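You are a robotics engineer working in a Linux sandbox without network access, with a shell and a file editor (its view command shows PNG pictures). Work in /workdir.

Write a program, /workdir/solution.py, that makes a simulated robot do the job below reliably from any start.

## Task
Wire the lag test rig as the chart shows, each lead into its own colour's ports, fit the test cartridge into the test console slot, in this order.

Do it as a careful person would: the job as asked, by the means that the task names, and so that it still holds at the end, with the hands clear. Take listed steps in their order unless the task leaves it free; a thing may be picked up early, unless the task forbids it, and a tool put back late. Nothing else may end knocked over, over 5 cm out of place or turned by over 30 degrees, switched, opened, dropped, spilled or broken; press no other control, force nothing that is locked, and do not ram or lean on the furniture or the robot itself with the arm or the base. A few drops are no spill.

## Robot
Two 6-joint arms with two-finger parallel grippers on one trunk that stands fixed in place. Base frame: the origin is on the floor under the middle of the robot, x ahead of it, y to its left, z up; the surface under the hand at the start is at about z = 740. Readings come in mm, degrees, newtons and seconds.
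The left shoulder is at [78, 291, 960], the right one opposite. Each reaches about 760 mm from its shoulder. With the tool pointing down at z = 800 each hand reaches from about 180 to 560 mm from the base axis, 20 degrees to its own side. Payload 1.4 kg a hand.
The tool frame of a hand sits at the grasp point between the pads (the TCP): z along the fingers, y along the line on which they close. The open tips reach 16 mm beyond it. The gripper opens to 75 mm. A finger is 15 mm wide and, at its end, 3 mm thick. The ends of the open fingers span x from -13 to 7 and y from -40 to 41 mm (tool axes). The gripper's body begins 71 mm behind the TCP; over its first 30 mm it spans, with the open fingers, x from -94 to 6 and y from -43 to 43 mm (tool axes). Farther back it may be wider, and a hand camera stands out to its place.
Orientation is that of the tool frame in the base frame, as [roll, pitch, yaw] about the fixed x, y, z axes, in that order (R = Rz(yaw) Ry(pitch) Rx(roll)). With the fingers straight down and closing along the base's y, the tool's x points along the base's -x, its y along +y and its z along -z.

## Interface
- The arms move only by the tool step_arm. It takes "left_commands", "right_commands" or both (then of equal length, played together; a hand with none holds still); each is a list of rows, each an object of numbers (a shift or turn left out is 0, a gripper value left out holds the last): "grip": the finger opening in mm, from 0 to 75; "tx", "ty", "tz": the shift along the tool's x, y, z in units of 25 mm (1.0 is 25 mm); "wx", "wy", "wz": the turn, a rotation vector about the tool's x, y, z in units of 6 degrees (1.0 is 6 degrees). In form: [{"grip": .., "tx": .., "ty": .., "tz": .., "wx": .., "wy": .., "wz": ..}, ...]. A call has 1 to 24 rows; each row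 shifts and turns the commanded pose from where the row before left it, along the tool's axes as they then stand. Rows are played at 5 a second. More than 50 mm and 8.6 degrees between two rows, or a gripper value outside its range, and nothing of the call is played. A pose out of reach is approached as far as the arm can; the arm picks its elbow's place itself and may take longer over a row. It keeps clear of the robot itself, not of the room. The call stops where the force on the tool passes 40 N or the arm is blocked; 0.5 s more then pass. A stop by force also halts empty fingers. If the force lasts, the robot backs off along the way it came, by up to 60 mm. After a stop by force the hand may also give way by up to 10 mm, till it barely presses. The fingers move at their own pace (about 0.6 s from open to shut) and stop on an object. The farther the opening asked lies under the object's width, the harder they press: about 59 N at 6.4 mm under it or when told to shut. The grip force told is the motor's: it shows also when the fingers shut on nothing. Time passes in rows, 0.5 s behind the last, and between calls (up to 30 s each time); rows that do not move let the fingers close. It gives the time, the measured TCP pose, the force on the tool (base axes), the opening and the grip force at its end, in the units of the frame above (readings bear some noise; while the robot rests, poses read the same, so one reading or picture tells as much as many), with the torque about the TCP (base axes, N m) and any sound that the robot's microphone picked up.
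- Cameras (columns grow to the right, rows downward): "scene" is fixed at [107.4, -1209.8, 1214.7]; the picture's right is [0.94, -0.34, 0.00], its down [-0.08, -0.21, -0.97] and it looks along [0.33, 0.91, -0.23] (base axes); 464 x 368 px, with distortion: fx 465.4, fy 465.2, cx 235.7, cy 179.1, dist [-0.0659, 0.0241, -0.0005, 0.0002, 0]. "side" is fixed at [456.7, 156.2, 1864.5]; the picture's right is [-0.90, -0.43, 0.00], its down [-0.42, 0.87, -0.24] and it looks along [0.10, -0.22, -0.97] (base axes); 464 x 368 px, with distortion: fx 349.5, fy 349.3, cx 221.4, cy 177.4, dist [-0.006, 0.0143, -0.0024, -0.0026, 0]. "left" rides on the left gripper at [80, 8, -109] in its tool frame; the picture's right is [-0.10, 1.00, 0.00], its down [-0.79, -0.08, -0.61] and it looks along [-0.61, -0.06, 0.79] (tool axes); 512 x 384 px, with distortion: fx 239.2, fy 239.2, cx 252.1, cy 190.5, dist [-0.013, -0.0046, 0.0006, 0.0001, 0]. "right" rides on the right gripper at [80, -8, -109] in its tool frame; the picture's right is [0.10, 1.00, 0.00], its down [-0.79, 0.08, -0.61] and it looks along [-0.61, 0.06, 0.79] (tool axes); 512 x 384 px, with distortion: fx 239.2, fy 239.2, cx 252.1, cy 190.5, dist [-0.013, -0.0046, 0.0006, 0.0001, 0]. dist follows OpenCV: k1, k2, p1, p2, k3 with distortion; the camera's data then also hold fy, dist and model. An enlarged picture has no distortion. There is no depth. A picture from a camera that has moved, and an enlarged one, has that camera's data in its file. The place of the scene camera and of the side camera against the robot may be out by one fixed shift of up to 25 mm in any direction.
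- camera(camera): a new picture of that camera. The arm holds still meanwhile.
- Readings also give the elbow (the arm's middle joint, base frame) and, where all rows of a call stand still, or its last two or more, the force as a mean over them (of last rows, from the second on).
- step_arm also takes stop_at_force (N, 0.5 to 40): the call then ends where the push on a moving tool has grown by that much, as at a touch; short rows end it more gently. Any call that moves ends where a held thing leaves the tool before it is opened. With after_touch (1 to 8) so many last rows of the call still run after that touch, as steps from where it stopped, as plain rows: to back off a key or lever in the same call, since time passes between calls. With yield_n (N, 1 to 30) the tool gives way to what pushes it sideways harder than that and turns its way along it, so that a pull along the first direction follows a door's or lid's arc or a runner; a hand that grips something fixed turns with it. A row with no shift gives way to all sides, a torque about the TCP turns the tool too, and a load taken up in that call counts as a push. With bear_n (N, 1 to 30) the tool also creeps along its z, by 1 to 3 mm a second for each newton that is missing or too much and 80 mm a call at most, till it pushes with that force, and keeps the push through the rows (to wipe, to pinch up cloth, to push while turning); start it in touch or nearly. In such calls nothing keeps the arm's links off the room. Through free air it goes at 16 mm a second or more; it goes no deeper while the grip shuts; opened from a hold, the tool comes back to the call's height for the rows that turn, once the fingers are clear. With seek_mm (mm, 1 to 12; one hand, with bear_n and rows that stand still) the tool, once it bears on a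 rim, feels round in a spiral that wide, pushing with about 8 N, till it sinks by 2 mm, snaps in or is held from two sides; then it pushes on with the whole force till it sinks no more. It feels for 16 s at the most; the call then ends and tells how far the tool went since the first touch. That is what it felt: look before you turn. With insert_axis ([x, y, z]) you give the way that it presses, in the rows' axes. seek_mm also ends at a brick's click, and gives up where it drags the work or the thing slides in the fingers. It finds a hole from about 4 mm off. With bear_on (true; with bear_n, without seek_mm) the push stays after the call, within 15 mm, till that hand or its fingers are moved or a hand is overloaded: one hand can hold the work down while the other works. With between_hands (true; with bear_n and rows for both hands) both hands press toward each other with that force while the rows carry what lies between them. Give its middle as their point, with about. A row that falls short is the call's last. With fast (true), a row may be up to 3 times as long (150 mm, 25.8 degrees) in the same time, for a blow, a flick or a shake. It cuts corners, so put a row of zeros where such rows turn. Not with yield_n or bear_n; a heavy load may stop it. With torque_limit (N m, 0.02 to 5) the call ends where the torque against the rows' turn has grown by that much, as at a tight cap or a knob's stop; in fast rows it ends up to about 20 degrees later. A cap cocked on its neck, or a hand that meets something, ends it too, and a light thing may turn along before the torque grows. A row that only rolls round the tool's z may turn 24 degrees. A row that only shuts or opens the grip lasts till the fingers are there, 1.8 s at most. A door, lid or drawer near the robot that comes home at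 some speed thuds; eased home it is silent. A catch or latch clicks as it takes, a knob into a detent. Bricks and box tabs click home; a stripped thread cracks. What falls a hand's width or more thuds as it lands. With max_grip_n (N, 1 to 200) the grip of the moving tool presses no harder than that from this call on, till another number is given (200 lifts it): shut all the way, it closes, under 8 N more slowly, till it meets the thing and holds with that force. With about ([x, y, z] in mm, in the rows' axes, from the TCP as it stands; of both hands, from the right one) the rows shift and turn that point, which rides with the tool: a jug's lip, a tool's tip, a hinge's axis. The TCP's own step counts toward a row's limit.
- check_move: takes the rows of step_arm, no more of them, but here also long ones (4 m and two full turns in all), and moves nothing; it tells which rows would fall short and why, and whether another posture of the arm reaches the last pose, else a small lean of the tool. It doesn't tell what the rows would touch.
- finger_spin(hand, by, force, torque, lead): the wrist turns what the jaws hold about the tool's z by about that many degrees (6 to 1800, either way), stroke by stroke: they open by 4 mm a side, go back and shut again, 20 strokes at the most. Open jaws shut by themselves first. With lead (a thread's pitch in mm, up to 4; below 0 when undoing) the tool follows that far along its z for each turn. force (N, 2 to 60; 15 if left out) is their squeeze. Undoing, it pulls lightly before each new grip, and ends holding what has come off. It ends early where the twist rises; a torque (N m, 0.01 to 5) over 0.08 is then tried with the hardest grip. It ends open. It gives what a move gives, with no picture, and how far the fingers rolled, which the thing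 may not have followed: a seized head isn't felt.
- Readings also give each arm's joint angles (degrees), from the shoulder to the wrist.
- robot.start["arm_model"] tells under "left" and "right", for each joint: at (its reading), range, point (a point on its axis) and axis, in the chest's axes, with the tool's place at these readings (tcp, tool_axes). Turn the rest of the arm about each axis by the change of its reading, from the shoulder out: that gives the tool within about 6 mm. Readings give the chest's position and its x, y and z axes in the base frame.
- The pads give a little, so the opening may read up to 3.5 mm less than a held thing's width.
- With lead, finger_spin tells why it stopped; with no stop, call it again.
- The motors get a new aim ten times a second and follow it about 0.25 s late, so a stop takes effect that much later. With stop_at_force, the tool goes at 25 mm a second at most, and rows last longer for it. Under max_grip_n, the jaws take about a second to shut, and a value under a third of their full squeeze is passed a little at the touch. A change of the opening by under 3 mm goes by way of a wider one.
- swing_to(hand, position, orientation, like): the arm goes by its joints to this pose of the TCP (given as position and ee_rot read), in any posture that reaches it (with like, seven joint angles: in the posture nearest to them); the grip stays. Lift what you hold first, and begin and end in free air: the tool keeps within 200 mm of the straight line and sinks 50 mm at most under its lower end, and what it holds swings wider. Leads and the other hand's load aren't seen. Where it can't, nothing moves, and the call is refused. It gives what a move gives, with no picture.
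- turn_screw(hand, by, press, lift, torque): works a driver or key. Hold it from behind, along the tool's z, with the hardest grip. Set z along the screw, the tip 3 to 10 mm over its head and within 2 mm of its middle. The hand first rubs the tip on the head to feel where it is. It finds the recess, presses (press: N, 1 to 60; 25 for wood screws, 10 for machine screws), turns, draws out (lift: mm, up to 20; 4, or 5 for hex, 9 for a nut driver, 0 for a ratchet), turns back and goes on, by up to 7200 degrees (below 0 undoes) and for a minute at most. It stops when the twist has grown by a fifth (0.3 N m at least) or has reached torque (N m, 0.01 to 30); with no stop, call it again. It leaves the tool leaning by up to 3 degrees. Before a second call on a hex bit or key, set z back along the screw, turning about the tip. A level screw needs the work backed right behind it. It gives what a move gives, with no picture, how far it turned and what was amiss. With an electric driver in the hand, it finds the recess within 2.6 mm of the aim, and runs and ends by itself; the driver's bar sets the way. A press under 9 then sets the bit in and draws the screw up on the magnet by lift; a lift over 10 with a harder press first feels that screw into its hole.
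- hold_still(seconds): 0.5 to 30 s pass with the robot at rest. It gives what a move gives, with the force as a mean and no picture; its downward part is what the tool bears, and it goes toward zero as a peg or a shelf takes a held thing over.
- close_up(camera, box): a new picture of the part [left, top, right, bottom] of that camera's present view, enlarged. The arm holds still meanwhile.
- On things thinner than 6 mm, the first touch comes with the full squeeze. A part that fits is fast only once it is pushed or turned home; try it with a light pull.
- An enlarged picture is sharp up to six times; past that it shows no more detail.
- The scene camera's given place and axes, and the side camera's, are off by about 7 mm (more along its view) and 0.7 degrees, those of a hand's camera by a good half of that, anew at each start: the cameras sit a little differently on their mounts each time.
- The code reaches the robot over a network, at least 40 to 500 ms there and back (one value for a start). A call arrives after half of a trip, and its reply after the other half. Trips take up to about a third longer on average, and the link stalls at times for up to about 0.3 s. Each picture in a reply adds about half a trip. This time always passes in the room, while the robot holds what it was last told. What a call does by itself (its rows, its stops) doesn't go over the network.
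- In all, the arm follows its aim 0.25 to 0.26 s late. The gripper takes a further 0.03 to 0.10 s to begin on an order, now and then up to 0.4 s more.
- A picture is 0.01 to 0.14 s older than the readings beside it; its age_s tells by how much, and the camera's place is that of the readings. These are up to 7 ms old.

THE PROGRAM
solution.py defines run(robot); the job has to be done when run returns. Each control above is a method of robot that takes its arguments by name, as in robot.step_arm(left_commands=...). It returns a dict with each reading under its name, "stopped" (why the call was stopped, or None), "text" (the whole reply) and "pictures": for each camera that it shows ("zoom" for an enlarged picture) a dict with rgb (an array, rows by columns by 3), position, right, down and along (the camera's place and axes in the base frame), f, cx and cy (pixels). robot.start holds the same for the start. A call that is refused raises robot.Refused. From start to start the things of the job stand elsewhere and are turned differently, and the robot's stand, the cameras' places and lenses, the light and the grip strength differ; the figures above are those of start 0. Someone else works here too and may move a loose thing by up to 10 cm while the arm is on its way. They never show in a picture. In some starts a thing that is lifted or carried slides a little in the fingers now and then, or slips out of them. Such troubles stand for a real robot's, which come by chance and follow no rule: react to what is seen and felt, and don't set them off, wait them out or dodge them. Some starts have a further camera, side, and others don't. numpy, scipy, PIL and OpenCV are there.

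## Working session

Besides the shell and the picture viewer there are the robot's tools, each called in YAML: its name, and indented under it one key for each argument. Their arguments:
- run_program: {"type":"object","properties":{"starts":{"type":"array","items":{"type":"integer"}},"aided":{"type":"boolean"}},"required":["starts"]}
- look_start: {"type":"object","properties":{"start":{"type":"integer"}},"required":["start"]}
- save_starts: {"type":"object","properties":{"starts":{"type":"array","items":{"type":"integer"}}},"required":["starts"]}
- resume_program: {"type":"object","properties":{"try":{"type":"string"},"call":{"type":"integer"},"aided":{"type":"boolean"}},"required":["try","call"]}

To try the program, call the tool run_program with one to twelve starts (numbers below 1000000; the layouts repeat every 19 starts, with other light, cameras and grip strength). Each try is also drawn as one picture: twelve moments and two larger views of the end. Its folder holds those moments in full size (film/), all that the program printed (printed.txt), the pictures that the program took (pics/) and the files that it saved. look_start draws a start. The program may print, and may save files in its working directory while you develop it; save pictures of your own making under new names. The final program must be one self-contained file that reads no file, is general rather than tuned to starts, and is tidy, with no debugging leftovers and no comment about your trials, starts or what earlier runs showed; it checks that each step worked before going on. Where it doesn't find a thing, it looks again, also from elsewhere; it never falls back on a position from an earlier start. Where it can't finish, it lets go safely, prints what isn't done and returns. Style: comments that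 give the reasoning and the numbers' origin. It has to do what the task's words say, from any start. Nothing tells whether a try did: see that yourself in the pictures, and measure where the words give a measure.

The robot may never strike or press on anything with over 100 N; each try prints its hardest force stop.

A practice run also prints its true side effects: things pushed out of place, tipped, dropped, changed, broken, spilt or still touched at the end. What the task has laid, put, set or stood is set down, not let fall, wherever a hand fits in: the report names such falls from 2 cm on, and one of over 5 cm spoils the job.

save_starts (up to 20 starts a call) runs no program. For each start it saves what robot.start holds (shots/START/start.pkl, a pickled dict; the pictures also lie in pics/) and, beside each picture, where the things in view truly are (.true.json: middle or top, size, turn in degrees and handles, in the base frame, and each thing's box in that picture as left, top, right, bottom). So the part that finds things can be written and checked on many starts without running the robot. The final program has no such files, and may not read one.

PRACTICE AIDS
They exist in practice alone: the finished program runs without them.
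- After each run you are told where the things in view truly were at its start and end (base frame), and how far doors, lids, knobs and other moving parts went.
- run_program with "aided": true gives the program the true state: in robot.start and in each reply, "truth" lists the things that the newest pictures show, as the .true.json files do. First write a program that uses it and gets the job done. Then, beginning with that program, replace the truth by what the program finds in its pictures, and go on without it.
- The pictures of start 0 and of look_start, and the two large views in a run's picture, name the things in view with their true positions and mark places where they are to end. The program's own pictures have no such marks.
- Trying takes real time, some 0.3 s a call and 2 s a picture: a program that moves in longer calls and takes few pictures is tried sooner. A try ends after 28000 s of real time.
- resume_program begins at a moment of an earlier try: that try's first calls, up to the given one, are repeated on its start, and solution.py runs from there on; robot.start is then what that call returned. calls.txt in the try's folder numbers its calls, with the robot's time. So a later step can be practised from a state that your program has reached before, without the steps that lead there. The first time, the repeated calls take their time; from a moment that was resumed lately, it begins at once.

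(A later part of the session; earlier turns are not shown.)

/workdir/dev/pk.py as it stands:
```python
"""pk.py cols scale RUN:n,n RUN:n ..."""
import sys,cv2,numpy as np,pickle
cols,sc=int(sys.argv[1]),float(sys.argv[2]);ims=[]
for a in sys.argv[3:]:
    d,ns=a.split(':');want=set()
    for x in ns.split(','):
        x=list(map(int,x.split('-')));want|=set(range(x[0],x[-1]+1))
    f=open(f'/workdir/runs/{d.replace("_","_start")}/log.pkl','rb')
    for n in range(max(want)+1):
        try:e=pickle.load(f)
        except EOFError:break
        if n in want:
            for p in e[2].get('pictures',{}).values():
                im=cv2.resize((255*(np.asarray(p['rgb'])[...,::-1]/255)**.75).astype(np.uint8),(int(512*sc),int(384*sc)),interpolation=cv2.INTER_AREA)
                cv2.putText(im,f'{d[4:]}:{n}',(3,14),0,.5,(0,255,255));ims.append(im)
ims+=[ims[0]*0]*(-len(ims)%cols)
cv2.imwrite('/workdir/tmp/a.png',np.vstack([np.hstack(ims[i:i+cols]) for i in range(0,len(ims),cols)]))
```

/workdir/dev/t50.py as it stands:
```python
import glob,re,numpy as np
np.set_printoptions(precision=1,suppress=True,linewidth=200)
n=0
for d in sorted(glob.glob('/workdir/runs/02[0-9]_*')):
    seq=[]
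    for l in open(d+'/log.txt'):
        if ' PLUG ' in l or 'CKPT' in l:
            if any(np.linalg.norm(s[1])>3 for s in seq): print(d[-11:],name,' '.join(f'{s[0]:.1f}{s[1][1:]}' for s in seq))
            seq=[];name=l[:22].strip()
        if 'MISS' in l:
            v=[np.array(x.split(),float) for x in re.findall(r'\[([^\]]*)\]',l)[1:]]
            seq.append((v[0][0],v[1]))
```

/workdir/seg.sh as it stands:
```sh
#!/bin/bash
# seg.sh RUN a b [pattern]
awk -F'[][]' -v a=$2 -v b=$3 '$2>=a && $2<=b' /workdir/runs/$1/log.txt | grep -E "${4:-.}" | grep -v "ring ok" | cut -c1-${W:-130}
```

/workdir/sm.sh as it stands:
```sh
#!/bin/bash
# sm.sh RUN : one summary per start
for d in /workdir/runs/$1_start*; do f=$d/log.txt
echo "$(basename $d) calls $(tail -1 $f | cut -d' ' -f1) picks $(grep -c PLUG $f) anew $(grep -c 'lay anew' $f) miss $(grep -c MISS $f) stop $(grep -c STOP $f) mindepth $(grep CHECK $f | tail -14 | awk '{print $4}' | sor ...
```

```bash
cd /workdir; ./sm.sh 027; grep -h SOUND runs/02[57]*/log.txt | awk '{print $4,$5,$6}' | sort | uniq -c; for d in runs/027* runs/025*; do echo $(basename $d) snaps $(grep -c "SOUND heard snap" $d/log.txt) $(grep "\] seat" $d/log.txt | tail -1 | cut -c1-60); done; cat dev/final.py
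```

```text
027_start113 calls [798] picks 23 anew 7 miss 6 stop 1 mindepth 13.07 | [601] shut beside purple lead [630] right arm: stopped in row 7 (right hand): he 
027_start64 calls [737] picks 21 anew 3 miss 3 stop 0 mindepth 12.61 | [202] SNAG [226] SNAG [251] SNAG [583] shut beside white lead 
027_start66 calls [701] picks 20 anew 5 miss 2 stop 0 mindepth 12.98 | [573] shut beside green lead 
027_start67 calls [672] picks 18 anew 3 miss 9 stop 1 mindepth 12.93 | [327] right arm: stopped in row 8 (right hand): he 
027_start68 calls [674] picks 19 anew 5 miss 2 stop 0 mindepth 12.71 | 
027_start70 calls [720] picks 19 anew 5 miss 3 stop 0 mindepth 12.49 | 
027_start71 calls [825] picks 25 anew 10 miss 2 stop 0 mindepth 13.18 | [461] shut beside blue lead 
027_start72 calls [611] picks 16 anew 2 miss 0 stop 0 mindepth 13.28 | 
027_start79 calls [597] picks 17 anew 3 miss 0 stop 0 mindepth 13.24 | 
027_start81 calls [830] picks 23 anew 5 miss 7 stop 0 mindepth 12.71 | [573] shut beside green lead [634] shut beside green lead [657] shut beside green lead [676] SNAG 
027_start88 calls [692] picks 20 anew 6 miss 2 stop 0 mindepth 13.14 | 
027_start92 calls [578] picks 16 anew 1 miss 1 stop 0 mindepth 12.89 | [425] shut beside green lead 
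    358 snap  
027_start113 snaps 15 [797] seat [-0.63 0.09 1.26 -0.04 -1.15 -0.23] 0.8 [0.27 0
027_start64 snaps 15 [736] seat [-0.4 0.14 -0.63 -0.1 0.7 -0.24] 0.81 [0.28
027_start66 snaps 15 [700] seat [-0.13 0.67 -0.92 -0.25 0.46 -0.18] 0.82 [0.29
027_start67 snaps 15 [671] seat [-0.36 0.38 0.54 -0.11 -0.21 -0.28] 0.81 [0.3
027_start68 snaps 15 [673] seat [-0.57 0.47 0.53 -0.06 0.09 -0.22] 0.84 [0.25
027_start70 snaps 15 [719] seat [ 0.09 0.37 0.6 -0.11 0.53 -0.15] 0.84 [0.28
027_start71 snaps 15 [824] seat [-0.33 0.18 -0.75 -0.25 -0.47 -0.2 ] 0.81 [0.3
027_start72 snaps 15 [610] seat [ 0.33 -2.22 0.69 0.17 0.07 -0.21] 0.82 [0.26
027_start79 snaps 15 [596] seat [-0.06 -0.07 -0.19 -0.03 0.06 -0.17] 0.79 [0.28
027_start81 snaps 15 [829] seat [-0.39 0.68 -0.32 -0.03 0.46 -0.27] 0.84 [0.27
027_start88 snaps 15 [691] seat [-0.3 0.24 0.84 -0.01 0.25 -0.26] 0.83 [0.25
027_start92 snaps 15 [577] seat [-0.34 -0.1 0.15 -0.03 0.2 -0.32] 0.82 [0.26
025_start54 snaps 13
025_start57 snaps 15 [578] seat [-0.3 -0.23 -0.09 -0.04 -0.1 -0.24] 0.78 [0.25
025_start60 snaps 15 [700] seat [-0.28 0.55 0.08 -0.12 0.24 -0.27] 0.77 [0.23
025_start61 snaps 15 [573] seat [ 0.09 -0.48 -0.66 -0.27 0.44 -0.19] 0.82 [0.29
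025_start62 snaps 15 [702] seat [-0.18 0.34 -0.64 -0.06 0.16 -0.13] 0.81 [0.26
025_start65 snaps 15 [669] seat [-0.69 0.12 -0.21 -0.07 -0.14 -0.32] 0.81 [0.27
025_start69 snaps 15 [839] seat [-0.06 0.26 0.47 -0.06 0.19 -0.2 ] 0.82 [0.26
025_start73 snaps 15 [724] seat [-0.26 0.56 -0.29 -0.1 -0.03 -0.25] 0.81 [0.25
025_start74 snaps 15 [636] seat [-0.42 -0.1 0.57 -0.08 0.31 -0.26] 0.82 [0.26
025_start77 snaps 15 [597] seat [-0.25 0.5 -0.1 -0.08 -0.4 -0.28] 0.8 [0.24 0
025_start78 snaps 15 [769] seat [-0.31 1.18 -0.73 -0.2 0.09 -0.25] 0.81 [0.29
025_start94 snaps 15 [725] seat [-0.38 0.22 0.96 0.01 -0.27 -0.25] 0.85 [0.24
"""final.py RUN... : per run one row: the last four check views and the last picture"""
import sys,cv2,numpy as np,pickle,glob
rows=[]
for d in sum((sorted(glob.glob(f'/workdir/runs/{a}')) for a in sys.argv[1:]),[]):
    f=open(d+'/log.pkl','rb');ar=[];last=None
    while True:
        try:name,k,rep,_=pickle.load(f)
        except EOFError:break
        if name=='close_up':
            last=np.asarray(rep['pictures']['zoom']['rgb'])
            if abs(k['box'][2]-k['box'][0]-512/1.8)<2: ar=ar[-11:]+[last]
    ims=[cv2.resize((255*(p[...,::-1]/255)**.7).astype(np.uint8),(288,216),interpolation=cv2.INTER_AREA) for p in ar[::3]+[last]]
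    cv2.putText(ims[0],d.split('_')[-1],(3,14),0,.5,(0,255,255));rows.append(np.hstack(ims))
cv2.imwrite('/workdir/tmp/a.png',np.vstack(rows))
```

```bash
cd /workdir && sed -i 's#runs/02\[0-9\]_\*#runs/'"'+sys.argv[1]+'"'_*#; s/^import glob/import sys,glob/; s/any(np.linalg.norm(s\[1\])>3 for s in seq)/seq/' dev/t50.py && python3 dev/t50.py 027; W=150 ./seg.sh 027_start67 305 335 | grep -v "nudge\|settle\|align\| plug "; echo; W=150 ./seg.sh 027_start113 590 640 | grep -v "nudge\|settle\|align\| plug "; python3 dev/pk.py 4 0.62 027_67:305-340 027_113:610-645
```

```text
27_start113 [346] PLUG green right -0.8[-2.1 -4.8] 0.3[1.6 2.3] 1.5[ 0.1 -0. ]
27_start113 [690] PLUG purple righ 0.1[-0.2 -0.4] 0.4[-0.3 -0.3] 0.5[-0.3 -0.1]
027_start64 [404] PLUG red right [ -0.6[-1.4 -1.8] -0.7[ 2.2 -1.6] -0.8[ 2.1 -1.6]
027_start66 [521] PLUG white left 0.7[ 0.1 -1.1] 1.1[ 0.2 -0.6]
027_start67 [101] PLUG yellow left -0.3[ 0.3 -0.5] 0.2[ 0.2 -0.1]
027_start67 [136] PLUG green left 0.6[ 1.9 -2. ]
027_start67 [251] PLUG purple righ 0.0[ 0.1 -0.9]
027_start67 [282] PLUG purple righ -1.4[-0.4 -2.6]
027_start67 [373] PLUG black right -0.8[ 0.3 -2.2]
027_start67 [433] PLUG blue right -1.8[-2.  -1.6]
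027_start67 [551] PLUG white left 0.3[ 0.5 -0.4] 0.7[0.2 0. ]
027_start68 [247] PLUG purple righ -0.3[-0.4 -0.9] 0.2[-0.2 -0.2]
027_start70 [102] PLUG yellow left 0.2[ 1.9 -1.6]
027_start70 [265] PLUG white left 0.3[-1.7 -1.5]
027_start70 [625] PLUG purple righ -0.1[-3.7 -1.1]
027_start71 [686] PLUG purple righ 0.2[ 0.3 -0.6]
027_start71 [741] PLUG purple righ 2.1[-0.6  1.1]
027_start81 [89] PLUG white left [ -0.7[-0.1 -1.3]
027_start81 [200] PLUG yellow left -0.4[ 0.2 -1. ] -0.2[ 0.2 -0.4] -0.2[ 0.2 -0.1] -0.8[ 0.1 -1.6]
027_start81 [366] PLUG purple righ 0.2[-0.3 -0.7] 0.7[-0.4 -0.4]
027_start88 [484] PLUG blue left [ 2.6[ 0.7 -0.7]
027_start88 [516] PLUG blue left [ 0.3[ 1.5 -2. ]
027_start92 [179] PLUG purple righ 0.6[-0.  -0.6]
[307] CKPT
[313] PORT 10
[313] PLUG black right [ -75.22 -654.72    5.81] [26.39 -1.92] cost 0.04 True 34 19.6 0.0
[316] hover [ 0.26  1.82 -0.23] 0.42 0.85 163
[320] down [-0.85  0.27  0.15]
[323] strayed 0.0 0.84
[325] down [ 0.63 -1.83  2.8 ]
[326] closed 9.9
[326] lift [-2.71 -8.04  0.  ] 45.59
[327] STOP ['t: 487.1', "right joints allow a turn about the tool's z of: [160.0, -80.0]", 'stopped in row 8 (right hand): the held thing left the too
[327] FAILED next_plug right arm: stopped in row 8 (right hand): the held thing left the tool; the commanded pose is now the measured one
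[330] CKPT
[333] resync [-0.17  0.05  0.09  0.09  0.04  0.01]

[590] PORT 11
[590] PLUG purple right [-179.14 -514.06    7.54] [ 3.98 -0.68] cost 1.35 False 60 13.0 None
[593] hover [-0.6   0.86  0.35] -0.57 0.92 64
[594] strayed -1.0 0.87
[596] short [-0.22 -0.42  4.11]
[597] down [-0.69  0.27  3.88]
[598] pressed [-0.89 -0.04  3.25]
[601] closed 0.0
[601] FAILED next_plug the fingers have shut beside the purple lead, or on more than it
[604] CKPT
[610] PORT 11
[610] PLUG purple right [-187.17 -504.32   10.6 ] [72.71 -3.87] cost 1.79 False 70 13.0 0.0
[613] hover [-0.79 -1.16 -0.49] 2.01 0.96 122
[617] down [1.64 0.74 1.15]
[620] strayed -1.5 0.86
[624] short [ 0.39 -0.89  7.04]
[625] down [-0.01 -1.23  6.24]
[626] pressed [ 1.17 -0.2   5.74]
[629] closed 2.0
[629] lift [-28.73   8.63   0.  ] 45.7
[630] STOP ['t: 992.6', "right joints allow a turn about the tool's z of: [170.0, -70.0]", 'stopped in row 7 (right hand): the held thing left the too
[630] FAILED next_plug right arm: stopped in row 7 (right hand): the held thing left the tool; the commanded pose is now the measured one
[633] CKPT
[636] resync [-0.18 -0.25  1.43 -1.41 -0.19  0.04]
```

View /workdir/tmp/a.png

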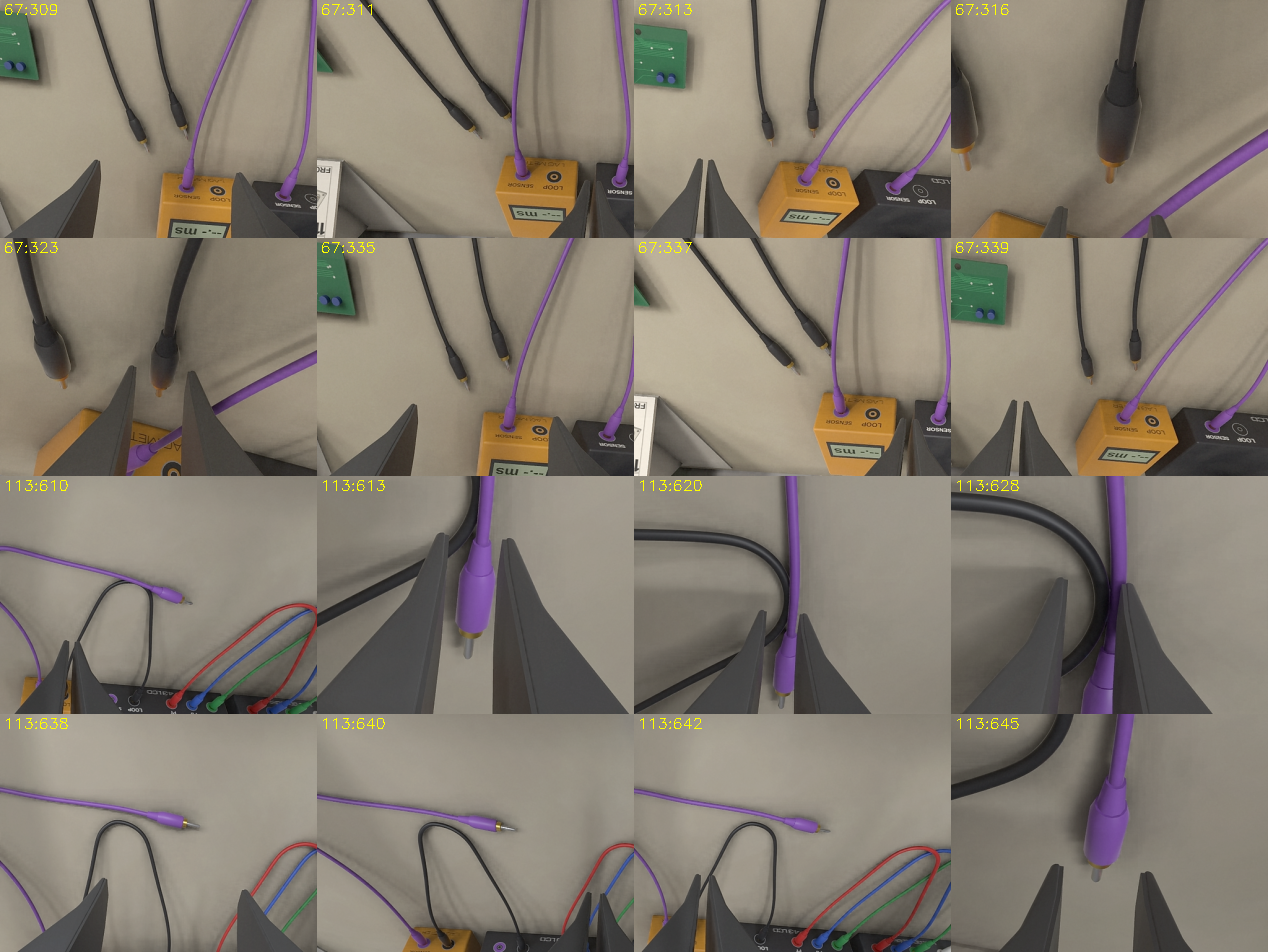

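```bash
cd /workdir && grep -c "left the tool" runs/0*/log.txt | grep -v ":0"; cat runs/01[2-9]*/log.txt runs/02*/log.txt | grep -c "\] closed"; cat runs/01[2-9]*/log.txt runs/02*/log.txt | grep -c "\] took"; cat runs/01[5-9]*/log.txt runs/02*/log.txt | grep "\] carried" | tr -d '[]' | awk '($3>4||$3<-4||$5>4||$5<-4||$7>3||$7<-3)' | head; W=150 ./seg.sh 027_start64 185 290 | grep -E "PLUG|snag|FAILED|closed|hold|lift|anew"; python3 dev/pk.py 4 0.62 027_64:186-256
```

```text
runs/015_start9/log.txt:4
runs/023_start51/log.txt:4
runs/023_start55/log.txt:2
runs/027_start113/log.txt:2
runs/027_start67/log.txt:2
1482
144
73 carried  2.8   0.2   2.75 -0.73  3.33 -0.09 0.88 0.35 0.23 0.65 0.1  0.52 0.32
125 carried  2.66  0.03  2.76 -0.18  3.13 -0.07 0.92 0.38 0.22 0.58 0.1  0.51 0.31
50 carried -4.17  0.18 -3.63  0.15  3.6  -0.06 0.87 0.69 0.19 1.81 0.19 0.47 0.23
53 carried -4.89  0.3  -2.27  0.03  3.28 -0.06 0.95 0.55 0.18 1.51 0.19 0.43 0.15
66 carried -5.21  0.25 -1.36 -0.16  3.16  0.01 0.94 0.24 0.17 0.53 0.1  0.34 0.25
44 carried -5.54  0.29 -2.17  0.24  0.57 -0.01 0.85 0.3  0.15 0.48 0.13 0.28 0.22
47 carried -5.47  0.25 -3.15  0.22  0.65  0.05 0.89 0.27 0.14 0.51 0.1  0.28 0.22
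51 carried -5.15  0.24 -4.16  0.16  0.82  0.06 0.84 0.22 0.13 0.56 0.1  0.26 0.21
53 carried -4.93  0.31 -5.38  0.04  0.79  0.13 0.95 0.2  0.13 0.49 0.09 0.23 0.21
55 carried -5.    0.32 -6.35  0.09  0.86  0.18 0.92 0.22 0.13 0.45 0.1  0.25 0.2 
[188] PLUG green left [-165.9  -327.72    8.94] [13.8  -3.95] cost 0.14 True 29 19.6 0.0
[200] closed 9.9
[200] lift [0. 0. 0.] 64.2
[202] hold [-0.3   0.03 -0.85  0.5   0.92] 0.81 0.95
[202] snag 0.51
[202] FAILED next_plug another lead has come up with the plug
[212] PLUG green left [-167.63 -325.23    9.34] [12.99 -0.96] cost 0.68 True 31 19.6 0.0
[224] closed 9.9
[224] lift [0. 0. 0.] 63.66
[226] hold [2.5  0.08 0.47 0.44 1.28] 0.87 0.95
[226] snag 0.52
[226] FAILED next_plug another lead has come up with the plug
[236] PLUG green left [-164.92 -322.72    7.99] [12.08 -4.24] cost 0.9 True 37 19.6 0.0
[249] closed 9.9
[249] lift [0. 0. 0.] 67.57
[251] hold [5.48 0.07 0.22 0.1  1.96] 0.65 0.95
[251] snag 0.17
[251] FAILED next_plug another lead has come up with the plug
[261] PLUG green left [-163.17 -323.56    9.12] [ 9.75 -1.4 ] cost 0.98 False 24 19.6 None
[267] closed 9.9
[267] lift [0. 0. 0.] 65.55
[269] lay anew [-120.   -316.56    5.8 ] 0.0
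[280] PLUG green left [-144.58 -375.99    8.65] [-9.08 -1.37] cost 0.32 True 31 17.3 0.0
```

View /workdir/tmp/a.png

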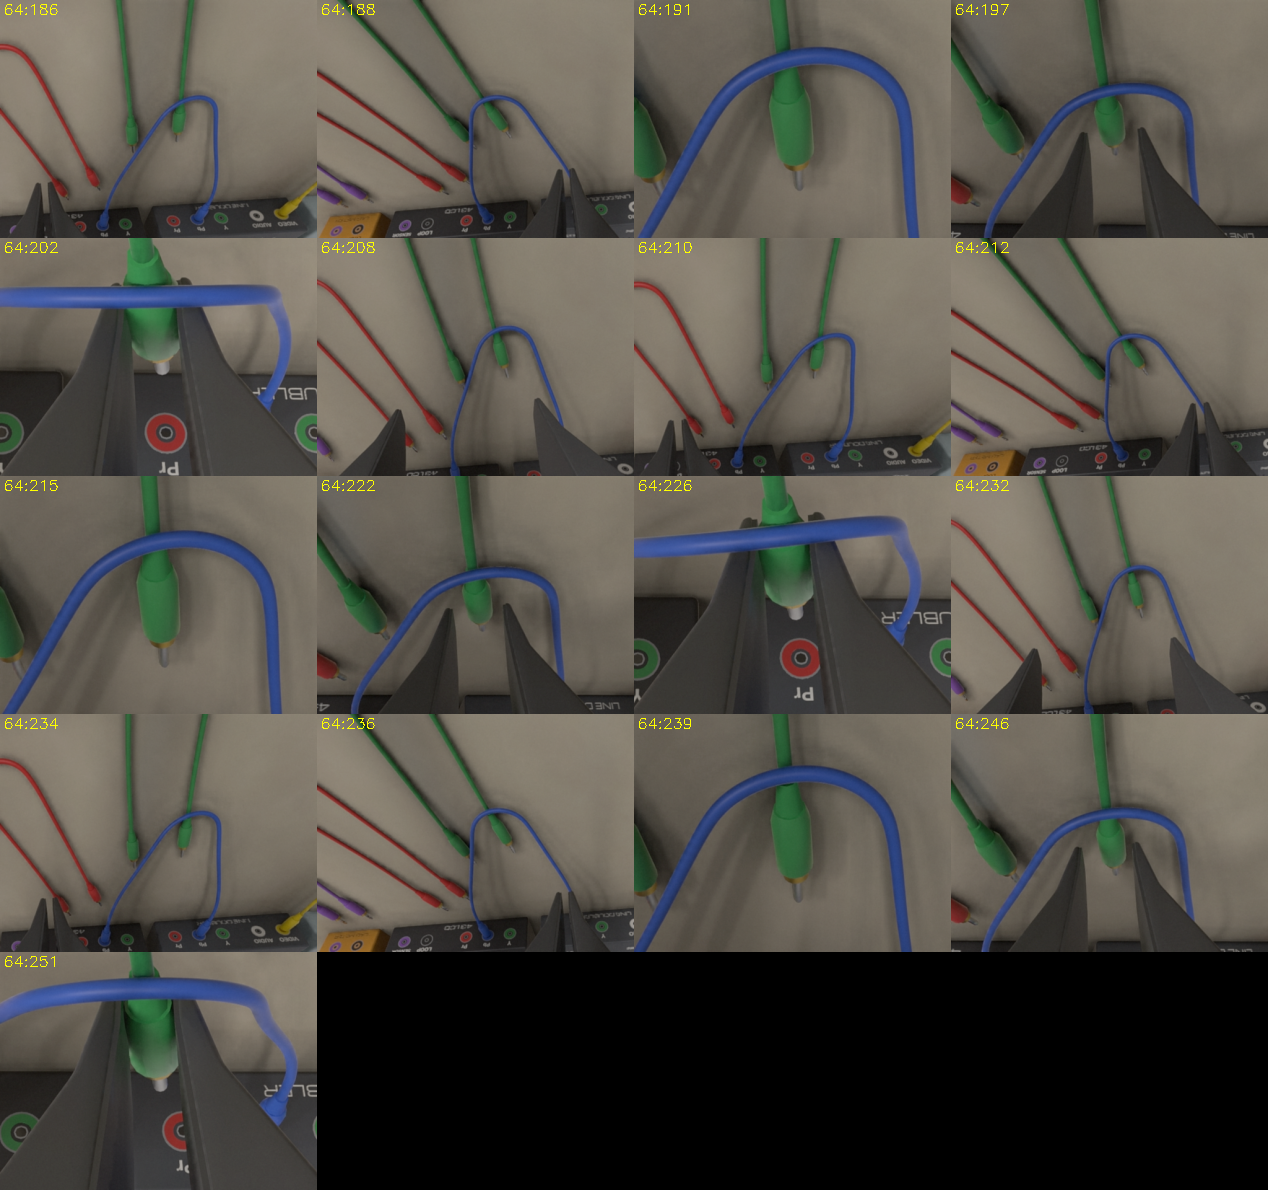

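```bash
cd /workdir && for x in "81 555 574" "81 620 660" "92 410 426" "66 560 574" "71 448 462"; do set -- $x; W=130 ./seg.sh 027_start$1 $2 $3 | grep -E "PLUG|hover|strayed|short|down|pressed|closed"; done; python3 dev/pk.py 4 0.62 027_81:560-573,623-634,645-657 027_92:415-425 027_66:563-573 027_71:452-461
```

```text
[555] hover [-2.6   0.49 -1.3 ] -1.16 0.68 41
[560] down [-1.36  1.01 -0.09]
[563] strayed 10.5 0.49
[568] short [ 0.55 -0.91  3.8 ]
[569] down [ 0.81 -0.89  3.1 ]
[570] pressed [1.41 0.57 2.36]
[573] closed 0.0
[621] down [-0.4   0.32  0.76]
[624] strayed -8.5 0.44
[629] short [1.39 1.38 9.05]
[630] down [1.26 1.97 7.89]
[631] pressed [1.39 1.84 6.72]
[634] closed 0.0
[644] PLUG green left [-124.03 -319.35    7.28] [10.8  -1.75] cost 1.92 False 24 19.6 -8.0
[647] hover [-0.39 -0.28  1.19] 0.04 0.86 177
[650] down [-1.17  1.21  0.75]
[653] strayed 0.0 0.0
[655] short [ 1.79 -3.81  5.18]
[656] down [ 1.71 -3.49  2.51]
[657] closed 0.0
[410] PLUG green left [-142.22 -370.92    6.47] [11.31 -0.06] cost 0.46 True 31 19.6 -10.0
[413] hover [-2.61 -0.23  2.8 ] 0.13 0.91 184
[415] down [ 1.4  -1.07  0.08]
[418] strayed 10.5 0.94
[423] short [ 2.68 -6.09  5.87]
[424] down [ 3.11 -5.72  1.51]
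[425] closed 0.0
[562] down [-0.27  1.19 -0.41]
[565] strayed 6.5 0.57
[568] short [ 0.13 -1.05  7.83]
[569] down [ 0.15 -0.94  6.7 ]
[570] pressed [ 0.2  -1.    5.84]
[573] closed 0.0
[453] short [-0.43 -0.36  3.64]
[454] down [-1.02 -1.98  2.28]
[457] strayed 5.0 0.76
[459] short [ 0.13 -1.44  4.5 ]
[460] down [ 0.4  -3.59  1.31]
[461] closed 0.0
```

View /workdir/tmp/a.png

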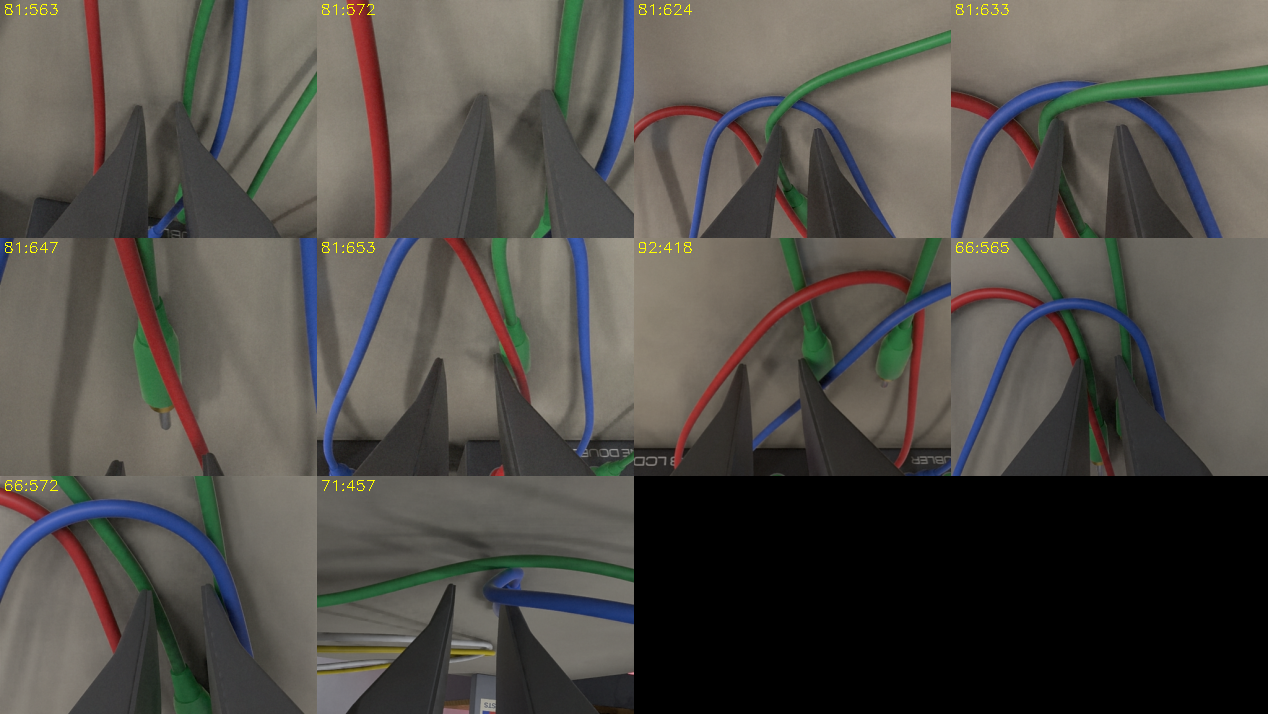

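```bash
cd /workdir && for d in 027_start71 025_start78; do grep -E "ORDER|PORT|PLUG|FAILED|lay anew|MAKE WAY" runs/$d/log.txt | cut -c1-110 | awk '/PORT/{p=$3;next}{print $0, (/PLUG/?"->"p:"")}'; echo; done
```

```text
[63] ORDER ('black', 'white', 'yellow', 'green', 'blue', 'red', 'purple') [2, 2, 2, 2, 2, 2, 2] 
[70] PLUG black right [ -52.29 -629.09    5.84] [ 5.57 -0.26] cost 0.0 True 31 19.6 None ->10
[100] PLUG black right [ -45.38 -670.23    5.75] [-38.17  -0.05] cost 0.02 True 31 19.6 None ->12
[128] PLUG white left [-47.1  -29.14   5.66] [13.43 -0.  ] cost 0.0 True 31 19.6 None ->3
[158] PLUG white left [-57.44  13.02   5.67] [36.69 -0.  ] cost 0.0 True 31 19.6 None ->1
[186] PLUG yellow left [-124.92 -142.14    5.75] [-8.04  0.18] cost 1.27 False 24 19.6 2.0 ->0
[200] lay anew [ -90.   -100.14    5.8 ] -0.0 
[212] PLUG yellow left [ -90.69 -102.61    5.88] [ 0.22 -0.23] cost 0.0 True 31 19.6 None ->0
[237] PLUG yellow left [-114.46 -197.07    5.83] [-49.44  -0.02] cost 1.42 False 60 13.0 2.0 ->2
[254] lay anew [-150.   -162.07    5.8 ] -0.0 
[265] PLUG yellow left [-146.57 -184.6     5.76] [-43.08  -1.04] cost 0.0 True 31 19.6 None ->2
[295] PLUG green left [-136.49 -339.72    6.97] [-16.28  -1.12] cost 0.06 True 31 19.6 0.0 ->4
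[328] PLUG green right [-132.24 -366.05    7.44] [-35.82  -1.01] cost 0.1 True 31 19.6 None ->7
[357] PLUG blue right [ -30.87 -285.12    5.13] [-6.94 -0.81] cost 0.11 True 40 19.6 None ->8
[387] PLUG blue left [ -30.59 -238.39    5.42] [ 9.84 -0.56] cost 1.7 False 90 21.0 0.0 ->5
[404] lay anew [-120.   -203.39    5.8 ] 0.0 
[422] PLUG blue left [-185.18 -157.86    9.48] [133.25 -12.66] cost 1.3 False 31 19.6 None ->5
[430] lay anew [-120.   -206.86    5.8 ] 66.63 
[443] PLUG blue right [-120.13 -202.54    9.71] [109.4  -12.82] cost 1.59 False 46 18.43 0.0 ->5
[461] FAILED next_plug the fingers have shut beside the blue lead, or on more than it 
[471] PLUG blue left [-145.33 -210.19    9.47] [132.35 -12.98] cost 1.75 False 24 19.6 None ->5
[480] lay anew [-110.   -203.19    5.8 ] 66.18 
[493] PLUG blue left [-121.83 -199.42    6.28] [49.54 -1.01] cost 0.04 True 34 19.6 None ->5
[521] PLUG red left [-179.12 -414.47    7.63] [13.87  0.09] cost 0.0 True 31 19.6 None ->6
[553] PLUG red right [-148.09 -463.85    7.58] [-62.6   -3.71] cost 1.43 False 60 21.0 None ->9
[567] lay anew [ -80.   -435.85    5.8 ] -62.6 
[580] PLUG red right [ -80.35 -433.8     5.78] [-51.02   0.71] cost 1.57 False 80 21.0 None ->9
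[592] lay anew [-130.  -461.8    5.8] -0.0 
[605] PLUG red left [-156.64 -483.7     7.07] [-55.93   0.53] cost 1.37 False 46 18.43 4.0 ->9
[622] lay anew [-110.  -455.7    5.8] -0.0 
[635] PLUG red right [-107.99 -462.99    6.68] [-30.32   0.14] cost 0.0 True 31 19.6 None ->9
[661] PLUG purple right [-159.86 -561.33    7.5 ] [-5.28  0.06] cost 1.59 False 90 21.0 None ->13
[673] lay anew [ -80.   -631.33    5.8 ] -0.0 
[686] PLUG purple right [ -80.32 -627.47    6.2 ] [ 3.75 -0.08] cost 0.0 True 31 19.6 None ->13
[715] PLUG purple right [-151.13 -508.64    6.35] [52.53  0.83] cost 1.31 False 24 19.6 4.0 ->11
[729] lay anew [-120.   -459.64    5.8 ] 0.0 
[741] PLUG purple right [-124.74 -460.41    6.36] [36.89 -0.1 ] cost 0.0 True 31 19.6 None ->11

[63] ORDER ('yellow', 'black', 'purple', 'white', 'green', 'red', 'blue') [2, 2, 2, 2, 2, 2, 2] 
[69] PLUG yellow left [ -86.26 -121.04    6.9 ] [-0.38 -0.87] cost 0.0 True 31 19.6 None ->0
[94] PLUG yellow left [ -81.25 -165.2     7.63] [-39.98  -1.89] cost 0.0 True 31 19.6 None ->2
[124] PLUG black right [ -55.26 -651.47    5.85] [20.7  -1.63] cost 0.0 True 31 19.6 None ->10
[154] PLUG black right [ -37.54 -686.58    5.72] [-36.43  -1.42] cost 0.14 True 40 19.6 None ->12
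[181] PLUG purple right [-193.02 -393.06    5.99] [ 2.82 -0.49] cost 0.0 True 31 19.6 None ->11
[211] PLUG purple right [-151.88 -468.15    8.88] [31.07 -0.91] cost 0.99 True 40 17.3 0.0 ->13
[246] PLUG white left [-84.53  21.12   6.53] [-36.63  -0.91] cost 1.35 False 70 21.0 None ->3
[258] lay anew [-80.   -69.88   5.8 ] -0.0 
[271] PLUG white left [-76.02 -68.82   6.52] [-4.67 -0.64] cost 0.0 True 31 19.6 None ->3
[302] PLUG white left [-56.13  46.05   5.36] [42.04 -0.59] cost 0.0 True 31 19.6 None ->1
[330] PLUG green left [-122.34 -302.5     7.72] [-16.36  -1.43] cost 0.0 True 31 19.6 None ->4
[361] PLUG green left [-127.45 -350.98    7.85] [-50.16  -0.15] cost 1.08 False 24 19.6 None ->7
[368] lay anew [-120.   -385.98    5.8 ] -0.0 
[380] PLUG green right [-120.95 -380.74    6.96] [-52.63   0.14] cost 1.35 False 70 21.0 None ->7
[393] lay anew [ -80.   -352.74    5.8 ] -0.0 
[404] PLUG green right [ -90.91 -372.81    6.92] [-40.55  -0.06] cost 0.0 True 31 19.6 None ->7
[441] PLUG red right [-115.88 -433.57    7.39] [83.67 -1.42] cost 1.31 False 40 19.6 -4.0 ->6
[455] lay anew [-120.   -398.57    5.8 ] 0.0 
[468] PLUG red right [-125.15 -398.15    7.13] [50.35 -0.39] cost 1.18 False 24 19.6 None ->6
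[476] lay anew [-120.   -384.15    5.8 ] 0.0 
[487] PLUG red right [-120.8  -391.76    6.27] [44.81 -1.33] cost 1.53 False 60 21.0 None ->6
[500] lay anew [-120.   -391.76    5.8 ] 0.0 
[511] PLUG red left [-141.47 -380.03    6.61] [46.68 -0.76] cost 0.0 True 31 19.6 None ->6
[541] PLUG red right [ -50.61 -573.38    6.81] [ 1.94 -8.09] cost 1.34 True 31 17.3 None ->9
[571] PLUG blue left [-145.11 -205.99    7.75] [-13.56  -1.32] cost 0.0 True 31 19.6 None ->5
[601] PLUG blue right [-149.7  -294.59    7.57] [-52.43  -0.15] cost 1.08 False 24 19.6 None ->8
[611] lay anew [-150.   -420.59    5.8 ] -26.22 
[624] PLUG blue right [-148.63 -422.2     8.96] [-64.9   -4.23] cost 1.53 False 60 21.0 0.0 ->8
[642] lay anew [-150.  -471.2    5.8] -32.45 
[655] PLUG blue left [-154.16 -476.04    9.45] [-65.7   -6.17] cost 1.77 False 80 21.0 None ->8
[669] lay anew [ -80.   -399.04    5.8 ] -0.0 
[682] PLUG blue right [-101.23 -421.2    10.11] [-46.19 -14.04] cost 0.11 True 31 19.6 0.0 ->8
```

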